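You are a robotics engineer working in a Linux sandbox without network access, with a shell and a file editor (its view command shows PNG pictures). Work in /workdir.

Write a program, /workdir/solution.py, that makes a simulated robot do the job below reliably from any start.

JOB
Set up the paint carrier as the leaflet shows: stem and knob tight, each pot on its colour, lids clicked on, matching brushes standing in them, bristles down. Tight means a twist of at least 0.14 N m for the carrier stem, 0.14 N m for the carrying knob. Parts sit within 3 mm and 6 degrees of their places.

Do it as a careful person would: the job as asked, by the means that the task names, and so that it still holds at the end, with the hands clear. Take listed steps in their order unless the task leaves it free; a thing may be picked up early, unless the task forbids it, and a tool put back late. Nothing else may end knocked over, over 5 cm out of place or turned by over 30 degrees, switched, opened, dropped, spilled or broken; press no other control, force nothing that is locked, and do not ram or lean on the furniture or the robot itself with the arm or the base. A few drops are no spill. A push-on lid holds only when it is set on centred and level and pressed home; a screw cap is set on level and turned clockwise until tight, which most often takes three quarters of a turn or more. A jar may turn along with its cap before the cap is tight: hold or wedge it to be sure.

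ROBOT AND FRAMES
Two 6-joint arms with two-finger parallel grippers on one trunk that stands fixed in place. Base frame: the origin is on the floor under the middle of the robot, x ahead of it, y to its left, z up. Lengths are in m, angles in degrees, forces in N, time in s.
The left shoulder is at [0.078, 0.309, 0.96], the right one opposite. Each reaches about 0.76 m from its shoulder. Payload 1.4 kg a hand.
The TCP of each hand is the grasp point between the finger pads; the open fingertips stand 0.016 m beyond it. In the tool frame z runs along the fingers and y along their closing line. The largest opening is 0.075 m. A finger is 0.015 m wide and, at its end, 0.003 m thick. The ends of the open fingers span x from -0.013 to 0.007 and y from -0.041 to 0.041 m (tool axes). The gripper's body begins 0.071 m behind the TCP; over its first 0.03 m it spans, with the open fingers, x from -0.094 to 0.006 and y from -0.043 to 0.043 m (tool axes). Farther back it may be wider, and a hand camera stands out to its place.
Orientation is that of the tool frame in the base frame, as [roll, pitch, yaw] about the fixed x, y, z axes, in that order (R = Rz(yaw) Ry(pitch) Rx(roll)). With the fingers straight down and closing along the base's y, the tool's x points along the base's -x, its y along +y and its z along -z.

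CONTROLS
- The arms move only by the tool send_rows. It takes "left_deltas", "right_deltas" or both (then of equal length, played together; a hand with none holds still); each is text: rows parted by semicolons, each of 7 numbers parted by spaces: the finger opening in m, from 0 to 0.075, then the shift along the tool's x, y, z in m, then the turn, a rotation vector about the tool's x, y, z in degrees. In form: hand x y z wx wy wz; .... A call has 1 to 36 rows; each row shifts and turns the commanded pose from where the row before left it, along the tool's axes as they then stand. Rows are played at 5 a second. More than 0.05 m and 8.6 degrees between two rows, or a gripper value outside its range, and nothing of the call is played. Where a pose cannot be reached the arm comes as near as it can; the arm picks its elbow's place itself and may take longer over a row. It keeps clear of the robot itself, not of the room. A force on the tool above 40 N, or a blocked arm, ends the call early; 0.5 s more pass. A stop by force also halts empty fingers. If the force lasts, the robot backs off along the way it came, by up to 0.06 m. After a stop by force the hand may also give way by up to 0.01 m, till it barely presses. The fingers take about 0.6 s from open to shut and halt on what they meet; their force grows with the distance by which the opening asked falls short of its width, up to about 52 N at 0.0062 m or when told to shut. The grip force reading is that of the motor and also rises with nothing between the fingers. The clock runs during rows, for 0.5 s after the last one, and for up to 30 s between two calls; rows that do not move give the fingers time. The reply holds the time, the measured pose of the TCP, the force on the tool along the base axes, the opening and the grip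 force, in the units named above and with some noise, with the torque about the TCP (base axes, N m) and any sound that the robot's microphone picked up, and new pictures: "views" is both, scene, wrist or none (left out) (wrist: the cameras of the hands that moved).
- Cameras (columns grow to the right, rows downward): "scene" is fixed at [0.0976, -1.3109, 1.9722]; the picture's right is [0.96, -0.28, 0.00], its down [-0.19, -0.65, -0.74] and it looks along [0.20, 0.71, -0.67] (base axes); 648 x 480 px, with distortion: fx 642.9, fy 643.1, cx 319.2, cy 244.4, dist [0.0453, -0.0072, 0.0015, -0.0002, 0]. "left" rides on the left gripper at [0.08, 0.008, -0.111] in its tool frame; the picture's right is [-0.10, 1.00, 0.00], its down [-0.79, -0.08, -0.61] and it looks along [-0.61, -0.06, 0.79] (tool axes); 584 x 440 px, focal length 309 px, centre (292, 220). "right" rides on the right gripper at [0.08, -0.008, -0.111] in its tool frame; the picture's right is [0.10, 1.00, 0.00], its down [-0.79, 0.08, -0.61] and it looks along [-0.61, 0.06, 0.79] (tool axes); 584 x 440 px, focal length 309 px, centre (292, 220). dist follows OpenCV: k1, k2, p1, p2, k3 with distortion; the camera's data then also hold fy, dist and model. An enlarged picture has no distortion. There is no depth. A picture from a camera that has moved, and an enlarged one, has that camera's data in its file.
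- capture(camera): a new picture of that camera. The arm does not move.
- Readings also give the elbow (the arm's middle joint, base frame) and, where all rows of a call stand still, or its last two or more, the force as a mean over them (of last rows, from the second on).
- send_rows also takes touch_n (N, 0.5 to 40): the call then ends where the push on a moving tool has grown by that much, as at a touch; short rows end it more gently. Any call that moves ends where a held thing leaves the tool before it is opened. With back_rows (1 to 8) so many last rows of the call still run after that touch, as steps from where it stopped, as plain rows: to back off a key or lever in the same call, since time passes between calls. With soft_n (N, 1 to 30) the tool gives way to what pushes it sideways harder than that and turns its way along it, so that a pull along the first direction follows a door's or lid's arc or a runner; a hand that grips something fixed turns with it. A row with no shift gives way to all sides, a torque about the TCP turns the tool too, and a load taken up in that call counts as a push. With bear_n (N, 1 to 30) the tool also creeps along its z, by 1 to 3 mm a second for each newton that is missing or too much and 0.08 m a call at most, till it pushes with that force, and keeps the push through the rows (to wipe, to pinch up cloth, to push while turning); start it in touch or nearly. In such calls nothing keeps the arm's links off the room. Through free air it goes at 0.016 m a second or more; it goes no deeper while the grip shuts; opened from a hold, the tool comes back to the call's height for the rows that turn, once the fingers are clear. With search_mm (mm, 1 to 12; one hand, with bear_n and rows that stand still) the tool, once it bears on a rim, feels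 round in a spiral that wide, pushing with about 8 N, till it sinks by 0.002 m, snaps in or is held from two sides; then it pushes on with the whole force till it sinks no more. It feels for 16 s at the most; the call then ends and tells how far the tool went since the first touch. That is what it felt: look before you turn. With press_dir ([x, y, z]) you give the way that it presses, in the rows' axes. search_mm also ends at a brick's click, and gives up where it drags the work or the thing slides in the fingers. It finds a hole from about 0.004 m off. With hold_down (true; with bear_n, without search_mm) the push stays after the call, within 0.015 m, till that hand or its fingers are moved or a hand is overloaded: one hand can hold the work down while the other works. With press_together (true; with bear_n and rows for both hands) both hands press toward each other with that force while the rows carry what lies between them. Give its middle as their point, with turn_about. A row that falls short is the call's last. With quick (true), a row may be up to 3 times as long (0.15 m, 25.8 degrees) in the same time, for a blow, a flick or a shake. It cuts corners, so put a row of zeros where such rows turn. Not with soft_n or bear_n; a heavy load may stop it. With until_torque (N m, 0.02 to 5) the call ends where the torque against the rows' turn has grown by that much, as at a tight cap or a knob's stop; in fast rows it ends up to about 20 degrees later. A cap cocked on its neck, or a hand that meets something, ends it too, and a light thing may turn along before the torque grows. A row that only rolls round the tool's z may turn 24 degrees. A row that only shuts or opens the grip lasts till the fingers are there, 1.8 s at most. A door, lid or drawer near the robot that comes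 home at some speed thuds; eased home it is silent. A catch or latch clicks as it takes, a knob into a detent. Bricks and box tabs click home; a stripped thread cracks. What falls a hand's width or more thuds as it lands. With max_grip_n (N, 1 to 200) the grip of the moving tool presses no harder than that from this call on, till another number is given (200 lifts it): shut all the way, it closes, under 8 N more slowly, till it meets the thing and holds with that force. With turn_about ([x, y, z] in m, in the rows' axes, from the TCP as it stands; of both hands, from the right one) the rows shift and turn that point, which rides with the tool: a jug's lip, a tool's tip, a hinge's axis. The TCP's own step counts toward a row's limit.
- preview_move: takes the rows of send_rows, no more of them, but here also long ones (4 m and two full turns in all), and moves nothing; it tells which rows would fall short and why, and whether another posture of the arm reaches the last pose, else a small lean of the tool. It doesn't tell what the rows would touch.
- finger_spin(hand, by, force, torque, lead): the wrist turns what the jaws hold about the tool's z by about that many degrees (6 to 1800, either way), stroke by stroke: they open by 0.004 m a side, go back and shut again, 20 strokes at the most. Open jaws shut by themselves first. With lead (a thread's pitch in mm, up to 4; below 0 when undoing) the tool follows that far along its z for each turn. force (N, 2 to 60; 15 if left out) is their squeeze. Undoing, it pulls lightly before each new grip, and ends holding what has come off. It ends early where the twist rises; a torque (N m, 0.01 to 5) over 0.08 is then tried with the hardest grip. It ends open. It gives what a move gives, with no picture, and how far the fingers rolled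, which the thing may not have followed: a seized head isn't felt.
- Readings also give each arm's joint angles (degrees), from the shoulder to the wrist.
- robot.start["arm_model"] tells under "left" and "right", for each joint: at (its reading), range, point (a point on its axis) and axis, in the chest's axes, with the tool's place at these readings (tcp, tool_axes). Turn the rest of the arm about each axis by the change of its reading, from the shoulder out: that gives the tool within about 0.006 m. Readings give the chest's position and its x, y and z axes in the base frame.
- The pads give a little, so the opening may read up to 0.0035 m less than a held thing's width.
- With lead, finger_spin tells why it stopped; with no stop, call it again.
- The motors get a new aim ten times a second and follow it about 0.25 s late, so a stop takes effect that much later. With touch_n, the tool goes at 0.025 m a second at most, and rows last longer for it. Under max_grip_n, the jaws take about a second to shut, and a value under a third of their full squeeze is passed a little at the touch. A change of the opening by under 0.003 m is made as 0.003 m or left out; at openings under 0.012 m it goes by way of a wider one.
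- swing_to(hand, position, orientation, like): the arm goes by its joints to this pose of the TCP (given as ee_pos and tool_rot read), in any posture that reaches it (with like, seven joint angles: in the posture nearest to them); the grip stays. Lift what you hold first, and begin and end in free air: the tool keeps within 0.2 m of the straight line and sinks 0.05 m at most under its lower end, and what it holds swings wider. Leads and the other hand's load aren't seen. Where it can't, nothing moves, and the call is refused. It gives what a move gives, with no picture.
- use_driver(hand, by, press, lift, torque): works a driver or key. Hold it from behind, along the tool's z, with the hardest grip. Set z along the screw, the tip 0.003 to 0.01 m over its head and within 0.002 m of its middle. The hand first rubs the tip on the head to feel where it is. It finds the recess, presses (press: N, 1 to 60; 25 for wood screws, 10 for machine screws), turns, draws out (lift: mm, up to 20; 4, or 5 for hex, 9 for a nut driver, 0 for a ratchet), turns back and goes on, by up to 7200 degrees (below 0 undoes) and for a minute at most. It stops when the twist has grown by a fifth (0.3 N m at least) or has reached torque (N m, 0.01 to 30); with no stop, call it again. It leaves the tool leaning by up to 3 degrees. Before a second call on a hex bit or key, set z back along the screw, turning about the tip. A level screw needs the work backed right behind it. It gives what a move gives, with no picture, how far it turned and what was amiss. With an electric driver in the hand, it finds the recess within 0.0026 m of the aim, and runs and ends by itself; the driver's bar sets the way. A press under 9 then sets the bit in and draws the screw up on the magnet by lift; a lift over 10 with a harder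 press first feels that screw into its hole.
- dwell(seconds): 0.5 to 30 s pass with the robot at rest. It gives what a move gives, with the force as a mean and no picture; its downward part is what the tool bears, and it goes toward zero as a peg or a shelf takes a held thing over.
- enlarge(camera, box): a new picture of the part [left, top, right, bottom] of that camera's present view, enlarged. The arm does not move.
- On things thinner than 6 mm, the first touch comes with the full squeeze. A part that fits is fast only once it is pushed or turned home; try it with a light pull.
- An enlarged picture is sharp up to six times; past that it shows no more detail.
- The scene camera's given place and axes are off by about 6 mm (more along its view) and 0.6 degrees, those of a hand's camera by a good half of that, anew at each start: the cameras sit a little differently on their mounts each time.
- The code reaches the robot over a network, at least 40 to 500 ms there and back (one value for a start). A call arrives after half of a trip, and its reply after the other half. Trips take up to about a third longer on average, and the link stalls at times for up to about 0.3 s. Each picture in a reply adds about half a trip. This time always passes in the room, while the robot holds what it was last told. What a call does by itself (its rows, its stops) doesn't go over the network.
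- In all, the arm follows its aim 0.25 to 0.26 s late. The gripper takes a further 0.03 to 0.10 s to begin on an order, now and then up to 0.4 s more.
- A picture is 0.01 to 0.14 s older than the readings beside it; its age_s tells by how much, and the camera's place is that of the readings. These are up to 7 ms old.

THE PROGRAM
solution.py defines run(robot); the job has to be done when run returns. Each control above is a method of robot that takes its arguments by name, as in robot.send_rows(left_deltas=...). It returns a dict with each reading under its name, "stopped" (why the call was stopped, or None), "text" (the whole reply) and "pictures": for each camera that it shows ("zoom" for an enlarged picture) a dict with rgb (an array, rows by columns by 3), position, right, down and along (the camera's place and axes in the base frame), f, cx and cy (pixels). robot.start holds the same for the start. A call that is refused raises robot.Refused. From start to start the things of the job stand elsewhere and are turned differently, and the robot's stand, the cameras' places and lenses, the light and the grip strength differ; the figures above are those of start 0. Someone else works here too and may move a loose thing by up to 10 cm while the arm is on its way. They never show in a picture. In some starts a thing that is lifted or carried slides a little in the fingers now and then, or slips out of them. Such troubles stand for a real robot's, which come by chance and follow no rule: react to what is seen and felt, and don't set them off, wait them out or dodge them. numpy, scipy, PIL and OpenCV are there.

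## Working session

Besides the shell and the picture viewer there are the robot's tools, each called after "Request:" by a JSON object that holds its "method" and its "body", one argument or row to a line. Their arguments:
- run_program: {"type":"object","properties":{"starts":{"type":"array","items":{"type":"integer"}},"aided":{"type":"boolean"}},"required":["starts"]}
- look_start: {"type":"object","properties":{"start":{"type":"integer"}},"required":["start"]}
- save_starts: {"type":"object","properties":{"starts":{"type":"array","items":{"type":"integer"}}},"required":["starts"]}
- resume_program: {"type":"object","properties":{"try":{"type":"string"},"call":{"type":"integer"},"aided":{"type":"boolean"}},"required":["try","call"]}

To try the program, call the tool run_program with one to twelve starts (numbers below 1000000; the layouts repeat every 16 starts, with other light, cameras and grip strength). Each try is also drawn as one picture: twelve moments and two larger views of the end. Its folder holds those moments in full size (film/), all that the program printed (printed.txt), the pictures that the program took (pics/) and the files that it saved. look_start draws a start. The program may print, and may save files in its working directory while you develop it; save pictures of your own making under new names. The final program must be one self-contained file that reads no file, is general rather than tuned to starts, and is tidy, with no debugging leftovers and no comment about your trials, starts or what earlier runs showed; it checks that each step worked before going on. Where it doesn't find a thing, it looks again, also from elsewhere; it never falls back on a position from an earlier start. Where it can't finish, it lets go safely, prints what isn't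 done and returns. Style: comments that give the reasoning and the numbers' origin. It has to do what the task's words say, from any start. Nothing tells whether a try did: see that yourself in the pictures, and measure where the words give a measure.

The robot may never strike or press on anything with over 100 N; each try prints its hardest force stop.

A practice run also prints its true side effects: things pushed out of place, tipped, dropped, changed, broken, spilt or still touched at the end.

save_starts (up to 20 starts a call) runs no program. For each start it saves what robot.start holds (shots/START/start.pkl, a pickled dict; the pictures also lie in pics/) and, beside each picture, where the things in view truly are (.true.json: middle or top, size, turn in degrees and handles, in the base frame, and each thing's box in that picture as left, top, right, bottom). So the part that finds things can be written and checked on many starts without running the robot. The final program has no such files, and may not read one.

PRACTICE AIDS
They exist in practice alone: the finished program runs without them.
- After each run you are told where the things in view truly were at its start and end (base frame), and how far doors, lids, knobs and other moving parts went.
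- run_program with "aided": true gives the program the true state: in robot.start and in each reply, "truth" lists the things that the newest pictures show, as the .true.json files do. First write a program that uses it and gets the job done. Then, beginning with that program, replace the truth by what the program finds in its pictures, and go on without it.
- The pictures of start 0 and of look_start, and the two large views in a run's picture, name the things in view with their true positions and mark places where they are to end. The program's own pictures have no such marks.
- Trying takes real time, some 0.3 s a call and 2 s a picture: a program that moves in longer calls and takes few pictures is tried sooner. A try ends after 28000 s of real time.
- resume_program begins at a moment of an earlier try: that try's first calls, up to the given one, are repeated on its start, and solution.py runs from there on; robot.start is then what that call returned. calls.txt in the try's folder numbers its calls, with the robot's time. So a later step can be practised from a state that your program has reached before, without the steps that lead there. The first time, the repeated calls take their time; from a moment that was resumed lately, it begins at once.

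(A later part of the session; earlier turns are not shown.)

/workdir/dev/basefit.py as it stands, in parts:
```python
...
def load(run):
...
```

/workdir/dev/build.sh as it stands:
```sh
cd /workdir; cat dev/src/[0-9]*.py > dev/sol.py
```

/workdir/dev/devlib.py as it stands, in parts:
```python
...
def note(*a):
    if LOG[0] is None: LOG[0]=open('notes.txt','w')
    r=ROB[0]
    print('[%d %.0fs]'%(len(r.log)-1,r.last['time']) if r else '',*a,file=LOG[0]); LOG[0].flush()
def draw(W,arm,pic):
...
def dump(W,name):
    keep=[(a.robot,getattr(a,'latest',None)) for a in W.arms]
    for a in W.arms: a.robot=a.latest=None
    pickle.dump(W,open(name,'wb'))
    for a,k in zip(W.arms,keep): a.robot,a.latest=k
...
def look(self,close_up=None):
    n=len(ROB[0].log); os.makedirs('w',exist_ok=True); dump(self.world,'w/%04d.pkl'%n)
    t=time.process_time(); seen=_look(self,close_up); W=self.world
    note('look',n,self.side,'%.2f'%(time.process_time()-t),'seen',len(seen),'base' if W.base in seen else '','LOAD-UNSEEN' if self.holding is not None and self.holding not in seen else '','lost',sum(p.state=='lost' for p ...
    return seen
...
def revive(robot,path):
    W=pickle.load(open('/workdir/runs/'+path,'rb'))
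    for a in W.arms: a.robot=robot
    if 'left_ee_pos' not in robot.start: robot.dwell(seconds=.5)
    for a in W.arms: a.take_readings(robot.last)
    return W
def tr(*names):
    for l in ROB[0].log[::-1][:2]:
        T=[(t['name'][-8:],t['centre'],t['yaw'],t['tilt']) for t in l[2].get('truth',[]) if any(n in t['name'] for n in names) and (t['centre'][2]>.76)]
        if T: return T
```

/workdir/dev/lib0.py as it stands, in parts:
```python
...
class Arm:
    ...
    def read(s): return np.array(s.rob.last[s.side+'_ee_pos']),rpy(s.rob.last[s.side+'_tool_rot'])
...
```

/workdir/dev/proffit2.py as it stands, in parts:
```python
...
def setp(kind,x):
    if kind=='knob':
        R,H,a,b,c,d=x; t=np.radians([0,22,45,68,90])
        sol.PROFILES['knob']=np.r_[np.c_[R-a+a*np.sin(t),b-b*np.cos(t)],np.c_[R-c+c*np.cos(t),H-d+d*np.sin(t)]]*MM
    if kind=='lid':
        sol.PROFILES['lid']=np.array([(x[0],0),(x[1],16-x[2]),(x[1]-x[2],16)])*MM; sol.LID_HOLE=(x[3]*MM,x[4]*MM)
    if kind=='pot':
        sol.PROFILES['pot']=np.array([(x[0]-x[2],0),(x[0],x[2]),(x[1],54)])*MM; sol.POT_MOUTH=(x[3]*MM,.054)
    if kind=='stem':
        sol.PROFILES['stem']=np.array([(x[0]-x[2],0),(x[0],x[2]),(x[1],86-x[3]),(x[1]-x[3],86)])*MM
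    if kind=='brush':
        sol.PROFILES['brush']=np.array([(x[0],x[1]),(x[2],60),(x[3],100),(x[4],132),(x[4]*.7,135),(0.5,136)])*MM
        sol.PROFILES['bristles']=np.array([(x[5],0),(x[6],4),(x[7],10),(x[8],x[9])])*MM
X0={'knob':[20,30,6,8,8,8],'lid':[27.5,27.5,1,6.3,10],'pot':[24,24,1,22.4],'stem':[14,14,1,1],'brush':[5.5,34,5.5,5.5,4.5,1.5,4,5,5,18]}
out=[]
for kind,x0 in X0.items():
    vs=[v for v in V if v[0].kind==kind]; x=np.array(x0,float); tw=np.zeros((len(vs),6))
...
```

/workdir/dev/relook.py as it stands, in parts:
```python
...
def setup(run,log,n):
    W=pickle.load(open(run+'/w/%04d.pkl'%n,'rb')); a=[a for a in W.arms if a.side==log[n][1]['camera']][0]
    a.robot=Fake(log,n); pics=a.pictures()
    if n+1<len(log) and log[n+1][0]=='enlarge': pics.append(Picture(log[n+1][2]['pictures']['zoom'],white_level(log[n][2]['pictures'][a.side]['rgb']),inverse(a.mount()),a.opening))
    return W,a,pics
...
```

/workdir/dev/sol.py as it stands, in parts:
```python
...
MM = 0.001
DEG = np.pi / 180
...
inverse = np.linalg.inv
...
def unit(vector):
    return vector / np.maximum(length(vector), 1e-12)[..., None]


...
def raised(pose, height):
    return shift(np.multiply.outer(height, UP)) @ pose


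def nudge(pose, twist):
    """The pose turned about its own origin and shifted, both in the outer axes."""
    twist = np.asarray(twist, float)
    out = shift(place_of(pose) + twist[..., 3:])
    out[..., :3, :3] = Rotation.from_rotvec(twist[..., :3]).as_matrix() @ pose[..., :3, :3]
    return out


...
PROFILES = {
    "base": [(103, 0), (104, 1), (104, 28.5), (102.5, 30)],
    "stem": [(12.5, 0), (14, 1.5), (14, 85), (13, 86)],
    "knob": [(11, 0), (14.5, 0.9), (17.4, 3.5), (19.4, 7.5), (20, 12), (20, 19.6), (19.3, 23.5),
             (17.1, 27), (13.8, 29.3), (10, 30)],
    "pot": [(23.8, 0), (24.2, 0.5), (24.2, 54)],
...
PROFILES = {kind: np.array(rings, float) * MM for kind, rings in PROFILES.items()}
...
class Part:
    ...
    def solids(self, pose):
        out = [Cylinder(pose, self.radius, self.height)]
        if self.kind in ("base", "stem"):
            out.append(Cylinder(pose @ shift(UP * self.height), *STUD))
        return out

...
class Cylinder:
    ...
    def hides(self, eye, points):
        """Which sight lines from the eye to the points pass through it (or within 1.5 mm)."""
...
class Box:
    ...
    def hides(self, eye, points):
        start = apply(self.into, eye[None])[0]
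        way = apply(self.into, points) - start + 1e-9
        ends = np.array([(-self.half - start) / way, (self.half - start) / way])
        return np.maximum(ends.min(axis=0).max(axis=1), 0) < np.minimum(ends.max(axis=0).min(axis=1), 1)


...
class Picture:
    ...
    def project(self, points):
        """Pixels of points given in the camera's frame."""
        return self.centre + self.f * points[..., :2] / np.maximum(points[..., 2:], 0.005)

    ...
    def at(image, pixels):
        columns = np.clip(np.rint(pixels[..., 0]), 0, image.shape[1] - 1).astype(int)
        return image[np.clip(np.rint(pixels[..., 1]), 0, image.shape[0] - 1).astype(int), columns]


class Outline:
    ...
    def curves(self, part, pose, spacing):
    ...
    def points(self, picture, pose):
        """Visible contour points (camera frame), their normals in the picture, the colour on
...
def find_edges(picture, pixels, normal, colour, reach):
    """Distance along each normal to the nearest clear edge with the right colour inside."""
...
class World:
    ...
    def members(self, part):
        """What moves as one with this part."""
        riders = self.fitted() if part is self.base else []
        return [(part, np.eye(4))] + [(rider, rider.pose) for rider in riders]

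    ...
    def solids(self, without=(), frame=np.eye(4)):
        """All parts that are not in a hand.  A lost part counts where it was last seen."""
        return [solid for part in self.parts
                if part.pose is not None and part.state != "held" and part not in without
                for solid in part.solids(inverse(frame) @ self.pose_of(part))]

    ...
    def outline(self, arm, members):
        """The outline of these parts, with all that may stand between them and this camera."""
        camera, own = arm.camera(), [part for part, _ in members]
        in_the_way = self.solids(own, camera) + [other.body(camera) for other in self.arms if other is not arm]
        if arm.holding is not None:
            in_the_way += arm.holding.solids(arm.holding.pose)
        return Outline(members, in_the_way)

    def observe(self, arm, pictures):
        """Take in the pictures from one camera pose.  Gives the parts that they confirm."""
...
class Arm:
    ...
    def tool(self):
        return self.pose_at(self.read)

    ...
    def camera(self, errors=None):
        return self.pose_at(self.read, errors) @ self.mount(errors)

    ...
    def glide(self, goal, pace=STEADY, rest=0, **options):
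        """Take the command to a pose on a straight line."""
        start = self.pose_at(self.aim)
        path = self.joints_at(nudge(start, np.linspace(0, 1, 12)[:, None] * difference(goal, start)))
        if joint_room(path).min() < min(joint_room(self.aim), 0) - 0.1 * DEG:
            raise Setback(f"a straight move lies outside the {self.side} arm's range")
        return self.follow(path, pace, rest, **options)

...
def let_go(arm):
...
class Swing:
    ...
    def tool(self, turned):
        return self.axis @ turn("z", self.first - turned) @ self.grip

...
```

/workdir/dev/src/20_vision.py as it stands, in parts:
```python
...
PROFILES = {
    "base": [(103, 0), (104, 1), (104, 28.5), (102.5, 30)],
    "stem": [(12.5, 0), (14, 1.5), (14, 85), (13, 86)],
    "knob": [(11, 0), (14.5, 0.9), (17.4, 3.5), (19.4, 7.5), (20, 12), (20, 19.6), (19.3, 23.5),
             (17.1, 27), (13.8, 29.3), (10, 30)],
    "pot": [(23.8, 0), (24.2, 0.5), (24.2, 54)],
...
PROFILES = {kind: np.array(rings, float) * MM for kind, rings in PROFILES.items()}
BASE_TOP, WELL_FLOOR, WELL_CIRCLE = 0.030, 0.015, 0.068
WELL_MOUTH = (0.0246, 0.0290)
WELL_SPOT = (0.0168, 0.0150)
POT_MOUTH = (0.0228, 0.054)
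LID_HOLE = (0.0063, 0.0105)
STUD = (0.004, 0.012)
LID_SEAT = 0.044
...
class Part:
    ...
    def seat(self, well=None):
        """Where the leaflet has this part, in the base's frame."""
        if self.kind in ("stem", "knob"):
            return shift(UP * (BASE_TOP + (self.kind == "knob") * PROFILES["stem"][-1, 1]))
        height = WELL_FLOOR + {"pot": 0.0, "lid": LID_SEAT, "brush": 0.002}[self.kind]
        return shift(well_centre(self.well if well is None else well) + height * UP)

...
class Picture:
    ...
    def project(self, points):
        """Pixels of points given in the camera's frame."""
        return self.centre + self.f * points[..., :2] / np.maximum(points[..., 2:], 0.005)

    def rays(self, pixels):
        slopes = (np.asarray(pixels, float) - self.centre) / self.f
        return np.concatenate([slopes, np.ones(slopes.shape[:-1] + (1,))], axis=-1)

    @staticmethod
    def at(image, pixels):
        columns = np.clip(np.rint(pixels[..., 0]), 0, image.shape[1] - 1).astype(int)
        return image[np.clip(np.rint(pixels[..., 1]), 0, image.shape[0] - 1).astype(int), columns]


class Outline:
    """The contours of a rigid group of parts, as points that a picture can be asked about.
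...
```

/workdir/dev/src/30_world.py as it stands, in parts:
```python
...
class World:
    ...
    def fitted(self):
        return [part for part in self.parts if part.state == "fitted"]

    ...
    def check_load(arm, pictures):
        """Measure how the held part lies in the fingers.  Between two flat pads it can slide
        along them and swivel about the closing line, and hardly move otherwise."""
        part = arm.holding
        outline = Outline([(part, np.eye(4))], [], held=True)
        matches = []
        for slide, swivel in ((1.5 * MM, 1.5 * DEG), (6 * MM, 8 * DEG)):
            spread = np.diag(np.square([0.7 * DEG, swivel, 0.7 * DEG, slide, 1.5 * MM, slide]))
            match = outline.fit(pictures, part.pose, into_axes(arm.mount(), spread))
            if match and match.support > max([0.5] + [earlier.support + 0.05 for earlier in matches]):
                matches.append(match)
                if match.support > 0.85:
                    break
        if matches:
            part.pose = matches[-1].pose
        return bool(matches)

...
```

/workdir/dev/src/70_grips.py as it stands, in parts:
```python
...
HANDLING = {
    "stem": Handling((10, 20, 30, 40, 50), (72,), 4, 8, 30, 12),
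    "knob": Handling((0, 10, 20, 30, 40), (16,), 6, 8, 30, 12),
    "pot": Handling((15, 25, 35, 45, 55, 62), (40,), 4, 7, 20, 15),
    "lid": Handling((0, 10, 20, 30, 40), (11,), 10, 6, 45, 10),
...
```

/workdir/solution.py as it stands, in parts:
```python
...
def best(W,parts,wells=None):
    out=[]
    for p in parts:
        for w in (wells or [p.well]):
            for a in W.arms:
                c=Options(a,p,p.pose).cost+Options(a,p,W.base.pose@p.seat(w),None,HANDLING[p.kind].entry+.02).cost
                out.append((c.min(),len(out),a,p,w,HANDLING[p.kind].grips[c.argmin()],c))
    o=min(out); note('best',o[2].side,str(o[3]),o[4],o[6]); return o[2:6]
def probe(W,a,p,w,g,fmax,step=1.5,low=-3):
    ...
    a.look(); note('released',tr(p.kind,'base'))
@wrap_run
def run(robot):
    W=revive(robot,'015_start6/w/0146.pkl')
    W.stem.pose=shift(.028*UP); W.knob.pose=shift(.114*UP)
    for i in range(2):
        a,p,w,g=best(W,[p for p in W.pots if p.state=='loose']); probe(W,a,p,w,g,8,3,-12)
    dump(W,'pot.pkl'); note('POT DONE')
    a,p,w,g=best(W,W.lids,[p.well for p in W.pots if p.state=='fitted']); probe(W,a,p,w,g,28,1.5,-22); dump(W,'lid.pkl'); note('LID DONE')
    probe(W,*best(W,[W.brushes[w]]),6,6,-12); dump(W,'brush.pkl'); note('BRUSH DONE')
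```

View /workdir/dev/m.png

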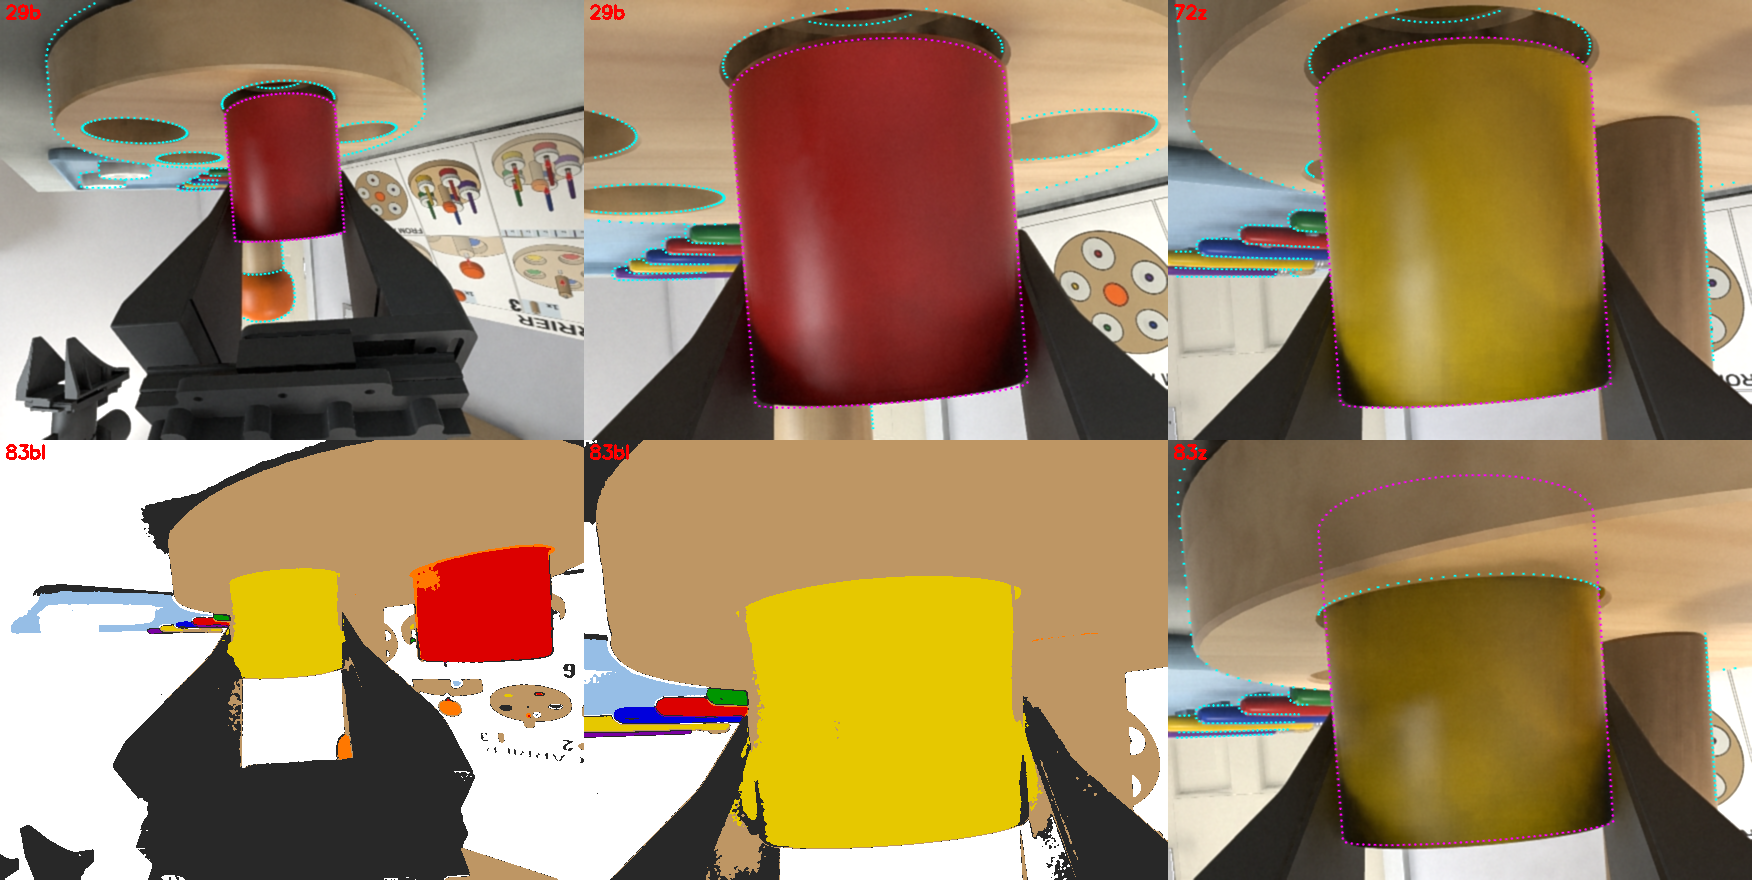

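```bash
cd /workdir; for r in 009 010 011 012 013 014 015 016; do echo $r $(ls runs/${r}_start6/w 2>/dev/null| wc -l) $(ls runs/${r}_start6/pics | grep -c zoom.png); done; grep -n "look" runs/009_start6/notes.txt | cut -c1-80 | tail -22; ls runs/009_start6/pics | grep zoom.png; ls runs/012_start6/pics | grep zoom.png
```

```text
009 40 7
010 0 0
011 0 0
012 7 25
013 4 0
014 18 6
015 24 7
016 20 17
19:[40 72s] look 40 left 0.06 seen 1 base  lost 17 
20:[42 75s] look 42 left 0.06 seen 1 base  lost 17 
21:[44 78s] look 44 left 0.39 seen 6 base  lost 12 
22:[46 82s] look 46 left 0.25 seen 5 base  lost 11 
23:[48 84s] look 48 left 0.25 seen 5   lost 10 
24:[50 88s] look 50 left 0.24 seen 8 base  lost 8 
25:[52 90s] look 52 left 0.18 seen 5 base  lost 8 
26:[54 92s] look 54 left 0.17 seen 3   lost 8 
27:[57 99s] look 57 right 0.23 seen 4 base  lost 5 
28:[59 102s] look 59 right 0.27 seen 8   lost 0 
29:[61 104s] look 61 right 0.18 seen 5   lost 0 
30:[63 108s] look 63 right 0.16 seen 6 base  lost 0 
31:[65 110s] look 65 right 0.16 seen 5   lost 0 
32:[67 113s] look 67 right 0.13 seen 3   lost 0 
35:[71 120s] look 70 left 0.24 seen 6 base  lost 0 
36:[73 123s] look 73 left 0.17 seen 6 base  lost 0 
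37:[80 130s] look 79 left 0.25 seen 5 base  lost 0 
39:[83 135s] look 82 left 0.26 seen 4 base  lost 0 
40:[90 141s] look 89 left 0.22 seen 4 base  lost 0 
42:[97 147s] look 96 left 0.22 seen 4 base  lost 0 
44:[104 152s] look 103 left 0.22 seen 4 base  lost 0 
57:[116 168s] look 115 left 0.21 seen 5 base  lost 0 
089_zoom.png
100_zoom.png
103_zoom.png
111_zoom.png
119_zoom.png
126_zoom.png
140_zoom.png
141_zoom.png
152_zoom.png
156_zoom.png
159_zoom.png
162_zoom.png
173_zoom.png
176_zoom.png
179_zoom.png
183_zoom.png
194_zoom.png
197_zoom.png
200_zoom.png
204_zoom.png
214_zoom.png
217_zoom.png
220_zoom.png
223_zoom.png
233_zoom.png
237_zoom.png
240_zoom.png
243_zoom.png
255_zoom.png
258_zoom.png
261_zoom.png
265_zoom.png
```

```bash
cd /workdir; python dev/relook.py runs/009_start6 96b 40 && python - <<'E'
import cv2,numpy as np
a=cv2.imread('/workdir/dev/m.png'); b=cv2.imread('/workdir/runs/009_start6/pics/119_zoom.png'); c=cv2.imread('/workdir/runs/009_start6/pics/103_zoom.png')
print(a.shape,b.shape,c.shape)
f=lambda x: cv2.copyMakeBorder(x[:440,:584],0,max(0,440-x.shape[0]),0,max(0,584-x.shape[1]),0)
cv2.imwrite('/workdir/dev/m.png',np.hstack([a[:,:1168],f(b)]))
E
```

```text
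96 ['stem', 'base', 'lid', 'lid'] miss []
40 ['base'] miss []
(440, 1752, 3) (440, 584, 3) (440, 584, 3)
```

View /workdir/dev/m.png

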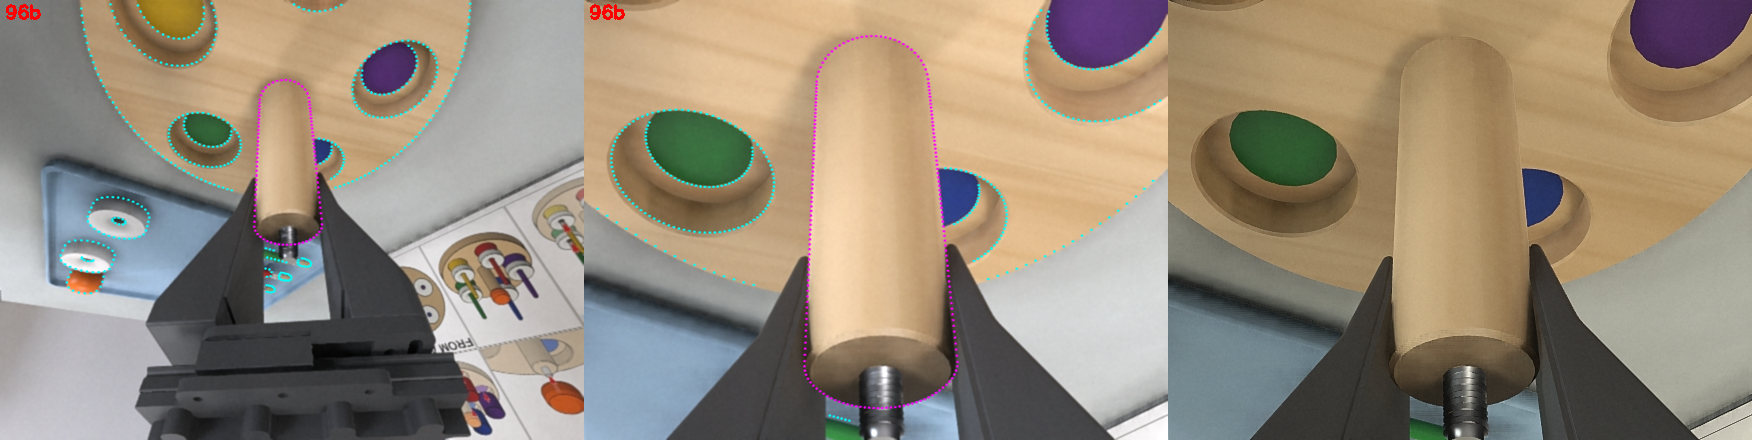

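```bash
cd /workdir; cat > dev/basefit3.py <<'E'
import sys,glob; sys.path.insert(0,'/workdir/dev')
from relook import *
import sol
vs=[]
for run,sel in (('runs/009_start6',None),('runs/016_start6',(20,29,58,72)),):
    log=pickle.load(open(run+'/log.pkl','rb'))
    for f in sorted(glob.glob(run+'/w/*.pkl')):
        n=int(f[-8:-4])
        if sel and n not in sel: continue
        W,a,pics=setup(run,log,n); seen=W.observe(a,pics)
        if W.base in seen:
            o=W.outline(a,W.members(W.base)); T=inverse(a.camera())@W.base.pose
            o.in_the_way+= [s for p,l in o.members[1:] for s in p.solids(T@l)]
            if o.points(pics[0],T)[3]>.35:
                for pic in pics: vs.append((W.base,T,pic,o,a.camera()))
    del log
print(len(vs))
def setp(x):
    top,ch,bch,mr,mz,sr,sz,wc=x
    sol.PROFILES['base']=np.array([(104-bch,0),(104,bch),(104,top-ch),(104-ch,top)])*MM
    sol.WELL_MOUTH=(mr*MM,mz*MM); sol.WELL_SPOT=(sr*MM,sz*MM); sol.WELL_CIRCLE=wc*MM
x0=np.array([28,1.5,1,25.2,27.4,17,12.3,68.]); x=x0.copy(); tw=np.zeros((len(vs),6))
for reach in (6,4,3):
    setp(x); E=[]
    for (p,T,pic,o,C),t in zip(vs,tw):
        e=[]
        for pts,outw,col in o.curves(p,nudge(T,t),6/pic.f):
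            if len(pts)==0: e.append(np.zeros((0,2))); continue
            u=pic.project(pts); n=unit(outw[:,:2]); g,ok=find_edges(pic,u,n,col,reach); ok&=(pic.at(pic.free,u)>0)&(pts[:,2]>.02)
            for s in o.in_the_way: ok&=~s.hides(np.zeros(3),pts)
            e.append((u+g[:,None]*n)[ok])
        E.append(e)
    def res1(i,t):
        p,T,pic,o,C=vs[i]; r=[]
        for (pts,outw,col),e in zip(o.curves(p,nudge(T,t),1/pic.f),E[i]):
            if len(e)==0: continue
            if len(pts)==0: r.append(np.zeros(len(e))); continue
            u=pic.project(pts); n=unit(outw[:,:2]); j=cdist(e,u).argmin(1); r.append(np.sum((e-u[j])*n[j],1))
        return np.concatenate(r)
    for it in range(2):
        n=len(x); H=np.zeros((n+6*len(vs),)*2); g=np.zeros(len(H)); H[:n,:n]=np.eye(n)/9; g[:n]=(x-x0)/9; R=[]
        for i in range(len(vs)):
            setp(x); r=res1(i,tw[i]); J=np.zeros((len(r),len(H))); R.append(r)
            for k in range(6): h=[3e-3,2e-4][k//3]; J[:,n+6*i+k]=(res1(i,tw[i]+h*np.eye(6)[k])-r)/h
            for k in range(n): setp(x+.15*np.eye(n)[k]); J[:,k]=np.clip((res1(i,tw[i])-r)/.15,-10,10)
            w=1/(1+(r/(reach/6))**2); H+=(J.T*w)@J; g+=(J.T*w)@r
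            P=1/np.array([.3*DEG]*3+[2*MM]*3)**2; s=slice(n+6*i,n+6*i+6); H[s,s]+=np.diag(P); g[s]+=P*tw[i]
        d=-np.linalg.solve(H,g); x+=d[:n]; tw+=d[n:].reshape(-1,6)
    print(x,'med res',np.median(np.abs(np.concatenate(R))))
print(np.array([v[4][:3,:3]@t[3:]/MM for v,t in zip(vs,tw)]).mean(0))
E
time python dev/basefit3.py
```

```text
38
[28.94  0.32  3.1  24.77 28.36 16.85 13.48 68.14] med res 0.24953898724308127
[29.33  0.72  3.84 24.68 28.47 16.86 13.52 68.11] med res 0.1587003492795801
[29.58  0.91  4.05 24.66 28.56 16.86 13.6  68.09] med res 0.1431384747145047
[ 0.01 -0.09  0.32]
real	0m13.827s
user	0m24.959s
sys	0m0.368s
```

```bash
cd /workdir; python - <<'E'
import pickle,glob,json
seen={}
for r in ('009','012','014','015','016'):
    log=pickle.load(open(f'runs/{r}_start6/log.pkl','rb'))
    for l in log:
        for t in l[2].get('truth',[]):
            if any(k in t['name'] for k in ('stem','knob')) or ('pot' in t['name'] and .775<t['centre'][2]<.785): seen[str(t['name'])+str(t['foot_top_z'])]=t
    del log
for f in glob.glob('shots/*/pics/*.true.json'):
    for t in json.load(open(f)):
        if any(k in t['name'] for k in ('stem','knob')): seen[str(t['name'])+str(t['foot_top_z'])]=t
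for t in seen.values(): print(t)
E
```

```text
Traceback (most recent call last):
  File "<stdin>", line 11, in <module>
  File "<stdin>", line 11, in <genexpr>
TypeError: string indices must be integers, not 'str'
```

```bash
cd /workdir; python - <<'E'
import pickle,glob,json
seen={}
for r in ('009','012','014','015','016'):
    log=pickle.load(open(f'runs/{r}_start6/log.pkl','rb'))
    for l in log:
        for t in l[2].get('truth',[]):
            if any(k in t['name'] for k in ('stem','knob')) or ('pot' in t['name'] and .775<t['centre'][2]<.785): seen[str(t['name'])+str(t['foot_top_z'])]=t
    del log
for f in glob.glob('shots/*/pics/*.true.json'):
    for t in json.load(open(f))['things']:
        if any(k in t['name'] for k in ('stem','knob')): seen[str(t['name'])+str(t['foot_top_z'])]=t
for t in seen.values(): print(t)
E
```

```text
{'name': 'red pot', 'centre': [0.365, -0.049, 0.783], 'size': [0.048, 0.048, 0.054], 'yaw': -120.0, 'tilt': 2, 'foot_top_z': [0.755, 0.811]}
{'name': 'red pot', 'centre': [0.365, -0.049, 0.78], 'size': [0.048, 0.048, 0.054], 'yaw': -121.0, 'tilt': 2, 'foot_top_z': [0.752, 0.808]}
{'name': 'red pot', 'centre': [0.365, -0.05, 0.779], 'size': [0.048, 0.048, 0.054], 'yaw': -121.0, 'tilt': 0, 'foot_top_z': [0.752, 0.806]}
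{'name': 'yellow pot', 'centre': [0.318, -0.113, 0.783], 'size': [0.048, 0.048, 0.054], 'yaw': -118.0, 'tilt': 1, 'foot_top_z': [0.756, 0.811]}
{'name': 'yellow pot', 'centre': [0.318, -0.115, 0.779], 'size': [0.048, 0.048, 0.054], 'yaw': -117.0, 'tilt': 1, 'foot_top_z': [0.752, 0.807]}
{'name': 'carrier stem', 'centre': [0.484, 0.184, 0.793], 'size': [0.028, 0.028, 0.098], 'yaw': 89.0, 'tilt': 0, 'foot_top_z': [0.744, 0.842], 'box': [110, 237, 158, 298]}
```

```bash
cd /workdir; python - <<'E'
import re
p='dev/src/20_vision.py'; s=open(p).read()
s=s.replace('"base": [(103, 0), (104, 1), (104, 28.5), (102.5, 30)]','"base": [(102.3, 0), (104, 1.7), (104, 27), (103, 28)]')
s=s.replace('"stem": [(12.5, 0), (14, 1.5), (14, 85), (13, 86)]','"stem": [(12.5, 0), (14, 1.5), (14, 83), (13, 84)]')
s=s.replace('0.030, 0.015, 0.068','0.028, 0.012, 0.068').replace('(0.0246, 0.0290)','(0.0247, 0.0270)').replace('(0.0168, 0.0150)','(0.0169, 0.0122)').replace('STUD = (0.004, 0.012)','STUD = (0.004, 0.014)')
open(p,'w').write(s)
E
sh dev/build.sh; cat > /tmp/v.py <<'E'
import sys; sys.path.insert(0,'/workdir/dev')
from relook import *
ims=[]
for run,ns in (('runs/016_start6',(20,45,58)),('runs/009_start6',(70,79,96))):
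    log=pickle.load(open(run+'/log.pkl','rb'))
    for n in ns:
        W,a,pics=setup(run,log,n)
        for p in (W.stem,W.knob):
            if p.state=='fitted': p.pose=p.seat()
        for i in range(3): W.observe(a,pics)
        ims.append(cv2.resize(draw(W,a,pics[0] if '016' in run else pics[-1]),(584,440)))
    del log
cv2.imwrite('dev/m.png',np.vstack([np.hstack(ims[:3]),np.hstack(ims[3:])]))
E
python /tmp/v.py
```

```text
(no output)
```

View /workdir/dev/m.png

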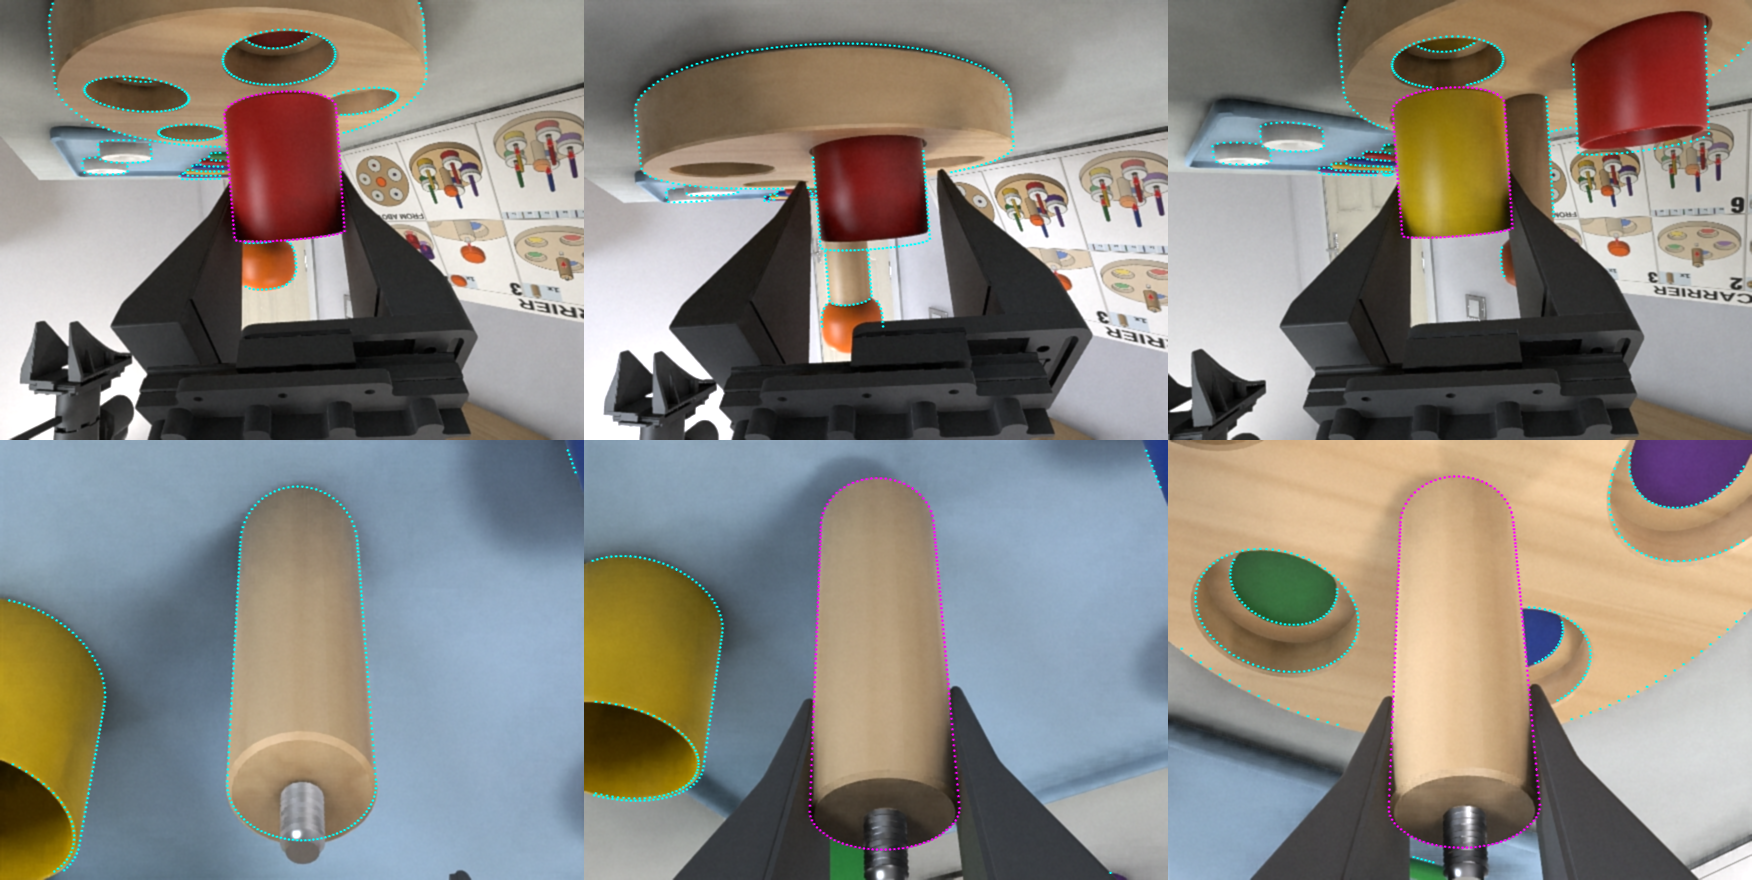

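```bash
cd /workdir; ls /tmp/V.pkl && sed -e "s/(x\[1\],86-x\[3\]),(x\[1\]-x\[3\],86)/(x[1],x[4]-x[3]),(x[1]-x[3],x[4])/; s/'stem':\[14,14,1,1\]/'stem':[14,14,1,1,85]/; s/^for kind,x0 in X0.items():/for kind,x0 in [(k,X0[k]) for k in ('stem','knob')]:/; /^cv2.imwrite/d" dev/proffit2.py > /tmp/pf.py && python /tmp/pf.py 2>&1 | tail -12
```

```text
/tmp/V.pkl
stem [14.14 14.21 -0.19  0.86 84.26] med res 0.4356260974297306
[[ 0.24  0.36  1.02]
 [ 0.02  0.   -0.28]
 [ 1.05  0.02  0.42]]
Traceback (most recent call last):
  File "/tmp/pf.py", line 54, in <module>
    for u in pic.project(o.points(pic,nudge(T,tw[i]))[0])[::2]: cv2.circle(im,(int(u[0]*16),int(u[1]*16)),12,(0,0,255),-1,cv2.LINE_AA,4)
                         ~~~~~~~~^^^^^^^^^^^^^^^^^^^^
  File "/workdir/dev/sol.py", line 498, in points
    shown = picture.above_palm if self.held else picture.free
                                  ^^^^^^^^^
AttributeError: 'Outline' object has no attribute 'held'
```

```bash
cd /workdir; sed -i "s/^def setp/Outline.held=False\ndef setp/" /tmp/pf.py; python /tmp/pf.py 2>&1 | tail -5; grep -h "knob" runs/*/printed.txt | head -3
```

```text
 [ 1.05  0.02  0.42]]
knob [20.02 30.45  8.81 12.05  9.88 10.59] med res 0.378869805874025
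[[-0.18  0.39  0.69 -0.  ]
 [-0.09 -0.06 -0.2   0.16]
 [ 0.63  0.01  0.02 -0.27]]
ob); W.arms[0].look(); note(tr('knob','stem','base')); dump(W,'knob.pkl'); note('KNOB DONE')
sol.Setback: the knob does not come tight
```

```bash
cd /workdir; python - <<'E'
p='dev/src/20_vision.py'; s=open(p).read()
s=s.replace("""(20, 19.6), (19.3, 23.5),
             (17.1, 27), (13.8, 29.3), (10, 30)]""","""(20, 20), (19.3, 24),
             (17.1, 27.5), (13.8, 29.9), (10, 30.6)]""")
open(p,'w').write(s)
p='dev/src/30_world.py'; s=open(p).read()
s=s.replace("""    @staticmethod
    def check_load(arm, pictures):""","""    def check_load(self, arm, pictures):""").replace("Outline([(part, np.eye(4))], [], held=True)","Outline([(part, np.eye(4))], self.solids(frame=arm.camera()), held=True)")
open(p,'w').write(s)
p='dev/src/70_grips.py'; s=open(p).read()
s=s.replace("4, 8, 30, 12)","4, 8, 30, 14)").replace("6, 8, 30, 12)","6, 8, 30, 14)").replace("7, 20, 15)","7, 20, 16)")
open(p,'w').write(s)
p='dev/devlib.py'; s=open(p).read()
s=s.replace("and (t['centre'][2]>.76)]","and (t['centre'][2]>.773 or 'base' in t['name'])]")
open(p,'w').write(s)
s=open('solution.py').read()
s=s[:s.index("@wrap_run")]+'''@wrap_run
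def run(robot):
    W=revive(robot,'016_start6/w/0083.pkl')
    for p in W.parts: p.radius,p.height=PROFILES[p.kind].max(axis=0)
    a=W.arms[1]; a.glide(raised(a.tool(),-.0005)); p=let_go(a); p.state='fitted'
    for p in W.fitted(): p.pose=p.seat()
    a.look()
    a,p,w,g=best(W,W.lids,[p.well for p in W.pots if p.state=='fitted']); probe(W,a,p,w,g,28,1.5,-22); dump(W,'lid.pkl'); note('LID DONE')
    probe(W,*best(W,[W.brushes[w]]),6,6,-12); dump(W,'brush.pkl'); note('BRUSH DONE')
'''
open('solution.py','w').write(s)
E
sh dev/build.sh
```

```text
(no output)
```

Request:
{"method": "resume_program", "body": {
  "try": "016_start6",
  "call": 518,
  "aided": true
}}

```text
start 6: the program ran to its end; ended at 1016 s after 98 calls; force stops 0; side effects: none; picture: runs/017_start6/film.png
truly, at the start (base frame, m): carrier base middle [0.387, -0.114, 0.761], turned -161.0 degrees; red pot middle [0.545, 0.276, 0.771], turned -90.0 degrees; red stubby brush middle [0.502, -0.361, 0.756], turned -86.0 degrees; yellow pot middle [0.44, 0.104, 0.771], turned -90.0 degrees; yellow stubby brush middle [0.508, -0.457, 0.756], turned -86.0 degrees; green pot middle [0.56, 0.093, 0.771], turned -61.0 degrees; green stubby brush middle [0.498, -0.313, 0.756], turned -86.0 degrees; blue pot middle [0.44, 0.276, 0.771], turned -90.0 degrees; blue stubby brush middle [0.505, -0.409, 0.756], turned -86.0 degrees; purple pot middle [0.729, 0.158, 0.767], turned 137.0 degrees; purple stubby brush middle [0.511, -0.505, 0.756], turned -86.0 degrees; funnel lid middle [0.335, 0.276, 0.752], turned 90.0 degrees; funnel lid middle [0.335, 0.19, 0.752], turned 90.0 degrees; funnel lid middle [0.335, 0.104, 0.752], turned 90.0 degrees; funnel lid middle [0.338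, -0.334, 0.752], turned 94.0 degrees; funnel lid middle [0.325, -0.443, 0.752], turned -10.0 degrees
truly, at the end (base frame, m): carrier base middle [0.386, -0.114, 0.761], turned -162.0 degrees; red pot middle [0.366, -0.05, 0.779], turned -121.0 degrees; red stubby brush middle [0.364, -0.048, 0.824], turned 60.0 degrees; yellow pot middle [0.318, -0.114, 0.779], turned -117.0 degrees; yellow stubby brush middle [0.508, -0.457, 0.756], turned -86.0 degrees; green pot middle [0.56, 0.093, 0.771], turned -61.0 degrees; green stubby brush middle [0.498, -0.313, 0.756], turned -86.0 degrees; blue pot middle [0.44, 0.276, 0.771], turned -90.0 degrees; blue stubby brush middle [0.505, -0.409, 0.756], turned -86.0 degrees; purple pot middle [0.729, 0.158, 0.767], turned 137.0 degrees; purple stubby brush middle [0.511, -0.505, 0.756], turned -86.0 degrees; funnel lid middle [0.335, 0.276, 0.752], turned 90.0 degrees; funnel lid middle [0.366, -0.05, 0.801], turned 62.0 degrees; funnel lid middle [0.335, 0.104, 0.752], turned 90.0 degrees; funnel lid middle [0.338, -0.334, 0.752], turned 94.0 degrees; funnel lid middle [0.325, -0.443, 0.752], turned -10.0 degrees
```

```bash
cd /workdir; cut -c1-330 runs/017_start6/notes.txt | head -80
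```

```text
[3 883s] look 3 left 0.16 seen 3 base  lost 0 
[3 883s] best left lid 0 [2.23 1.53 1.5  1.46 1.48]
[6 888s] look 5 left 0.27 seen 6 base  lost 0 
[8 891s] look 8 left 0.24 seen 5 base  lost 0 ['lid']
[14 897s] look 13 left 0.27 seen 6 base  lost 0 
[14 897s] held [ 6.44  1.45 20.44] [ 5.5   0.   19.53] 0.0535
[17 901s] look 16 left 0.25 seen 4 base  lost 0 
[25 910s] look 24 left 0.25 seen 4 base  lost 0 
[25 910s] line_up [ 0.07  0.68 12.7 ] 0.2781911890058606
[28 912s] look 27 left 0.24 seen 4 base  lost 0 
[28 912s] line_up [-0.15 -0.12 12.9 ] 0.10805751590944707
[28 912s] [('ier base', [0.386, -0.114, 0.761], -162.0, 0), ('nnel lid', [0.364, -0.049, 0.817], 61.0, 1)]
[29 914s] 11.0 [ 0.58 -0.2  12.93] [-0.7  -0.05  0.56]
[30 916s] 9.5 [ 0.16  0.33 11.7 ] [ 0.29 -0.94  0.39]
[31 918s] 8.0 [-0.52  0.91 10.47] [ 0.36 -0.35  0.32]
[32 919s] 6.5 [ 0.33 -0.32 10.12] [-1.68  2.19  0.28]
[33 920s] 5.0 [ 0.53 -0.19  8.21] [-0.05  0.08  0.5 ]
[34 922s] 3.5 [-0.03  0.24  7.14] [ 0.3  -0.36  1.19]
[35 923s] 2.0 [ 0.56 -0.85  5.45] [-0.04  0.04  1.08]
[36 925s] 0.5 [-0.2   0.22  3.02] [ 0.16 -0.58  0.72]
[37 926s] -1.0 [ 0.33 -0.45  2.32] [-1.79  1.93  0.11]
[38 928s] -2.5 [-0.27  0.3   0.38] [-1.21  0.96  0.74]
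[39 929s] -4.0 [-0.2   0.37 -0.43] [-0.12 -0.32  0.43]
[40 931s] -5.5 [ 0.56 -0.78 -2.27] [ 0.59 -0.93  1.96]
[41 932s] -7.0 [ 0.94 -1.24 -2.62] [-1.93  2.13  2.44]
[42 934s] -8.5 [ 1.32 -1.49 -2.86] [-0.46  0.77  6.15]
[43 936s] -10.0 [ 0.93 -1.37 -3.51] [-0.75  1.36  6.94]
[44 937s] -11.5 [ 1.13 -1.42 -3.52] [-2.64  2.76  7.07]
[45 939s] -13.0 [ 0.77 -1.26 -3.7 ] [-0.16  0.95  9.76]
[46 941s] -14.5 [ 0.72 -1.13 -3.98] [-1.6   2.25  9.58]
[47 942s]    ! {'heard': 'snap'}
[47 942s] -16.0 [ 0.16 -0.5  -5.38] [-0.69  1.12 11.68]
[48 944s] -17.5 [ 0.27 -0.65 -5.41] [-2.04  2.01 12.43]
[49 945s] -19.0 [ 0.46 -0.65 -5.9 ] [-3.27  3.9  16.02]
[50 947s] -20.5 [ 0.32 -0.54 -5.99] [-1.84  2.43 17.18]
[52 947s] look 51 left 0.22 seen 3 base  lost 0 
[52 947s] in [ 1.42 -1.23 -3.9 ] [('ier base', [0.386, -0.114, 0.761], -162.0, 0), ('nnel lid', [0.366, -0.05, 0.801], 62.0, 1)]
[55 950s] look 55 left 0.14 seen 2 base  lost 0 
[55 950s] released [('ier base', [0.386, -0.114, 0.761], -162.0, 0), ('nnel lid', [0.366, -0.05, 0.801], 62.0, 0)]
[55 950s] LID DONE
[55 950s] best right red brush 0 [5.15 4.21 3.63 4.38 3.28 4.51]
[59 960s] look 58 right 0.22 seen 4   lost 0 
[61 962s] look 61 right 0.15 seen 4   lost 0 
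[66 968s] look 65 right 0.25 seen 4   lost 0 
[66 968s] held [-72.72   0.16  48.35] [-74.17   0.    49.44] 0.0101
[69 977s] look 68 right 0.31 seen 5 base  lost 0 
[77 986s] look 76 right 0.30 seen 5 base  lost 0 
[77 986s] line_up [ 0.45 -0.45 62.37] 0.48207730980681895
[79 986s] look 78 right 0.30 seen 5 base  lost 0 
[79 986s] line_up [ 0.48 -0.46 62.29] 0.5142357076923684
[81 986s] look 80 right 0.31 seen 5 base  lost 0 
[81 986s] line_up [ 0.47 -0.48 62.27] 0.5146607521921263
[81 986s] [('ier base', [0.386, -0.114, 0.761], -162.0, 0), ('by brush', [0.366, -0.051, 0.882], 58.0, 0)]
[82 990s] 59.0 [ 0.12  0.15 60.82] [ 0.08 -1.29 -0.51]
[83 992s] 53.0 [ 0.9   0.84 56.52] [-0.24  0.62  0.32]
[84 994s] 47.0 [ 0.18 -0.75 50.64] [-0.21 -0.25  0.78]
[85 996s] 41.0 [-0.02 -1.24 45.22] [-0.16 -0.99  0.7 ]
[86 998s] 35.0 [-0.24  1.19 39.21] [-0.05 -0.19  0.86]
[87 1001s] 29.0 [-1.02 -0.82 32.28] [0.13 0.55 0.11]
[88 1003s] 23.0 [-0.69 -0.52 25.82] [-0.42 -2.19  0.82]
[89 1005s] 17.0 [-1.03  0.01 18.49] [-0.22 -2.13  0.65]
[90 1007s] 11.0 [ 0.01  2.13 12.44] [-0.9  -2.7   0.63]
[91 1009s] 5.0 [-0.95 -0.46  5.65] [-0.47 -0.78  1.12]
[92 1011s] -1.0 [ 1.69 -1.57  4.39] [-1.59 -2.33  3.59]
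[93 1013s] -7.0 [ 2.92 -2.69  3.85] [-1.05  1.94  4.39]
[95 1013s] look 94 right 0.26 seen 3 base  lost 0 
[95 1013s] in [ 0.46 -0.22  3.13] [('ier base', [0.386, -0.114, 0.761], -162.0, 0), ('by brush', [0.366, -0.05, 0.824], 59.0, 1)]
[98 1016s] look 98 right 0.15 seen 2 base  lost 0 
[98 1016s] released [('ier base', [0.386, -0.114, 0.761], -162.0, 0), ('by brush', [0.364, -0.048, 0.824], 60.0, 4)]
[98 1016s] BRUSH DONE
```

```bash
cd /workdir; python dev/relook.py runs/017_start6 8 27b 55 61 65 80b 98
```

```text
8 ['lid', 'lid', 'blue pot', 'base', 'green pot'] miss ['lid']
27 ['lid', 'base', 'lid', 'lid'] miss []
55 ['base', 'green brush'] miss []
61 ['red brush', 'blue brush', 'green brush', 'yellow brush'] miss []
65 ['red brush', 'blue brush', 'green brush', 'yellow brush'] miss []
80 ['red brush', 'base', 'lid', 'green brush', 'lid'] miss []
98 ['base', 'lid'] miss []
```

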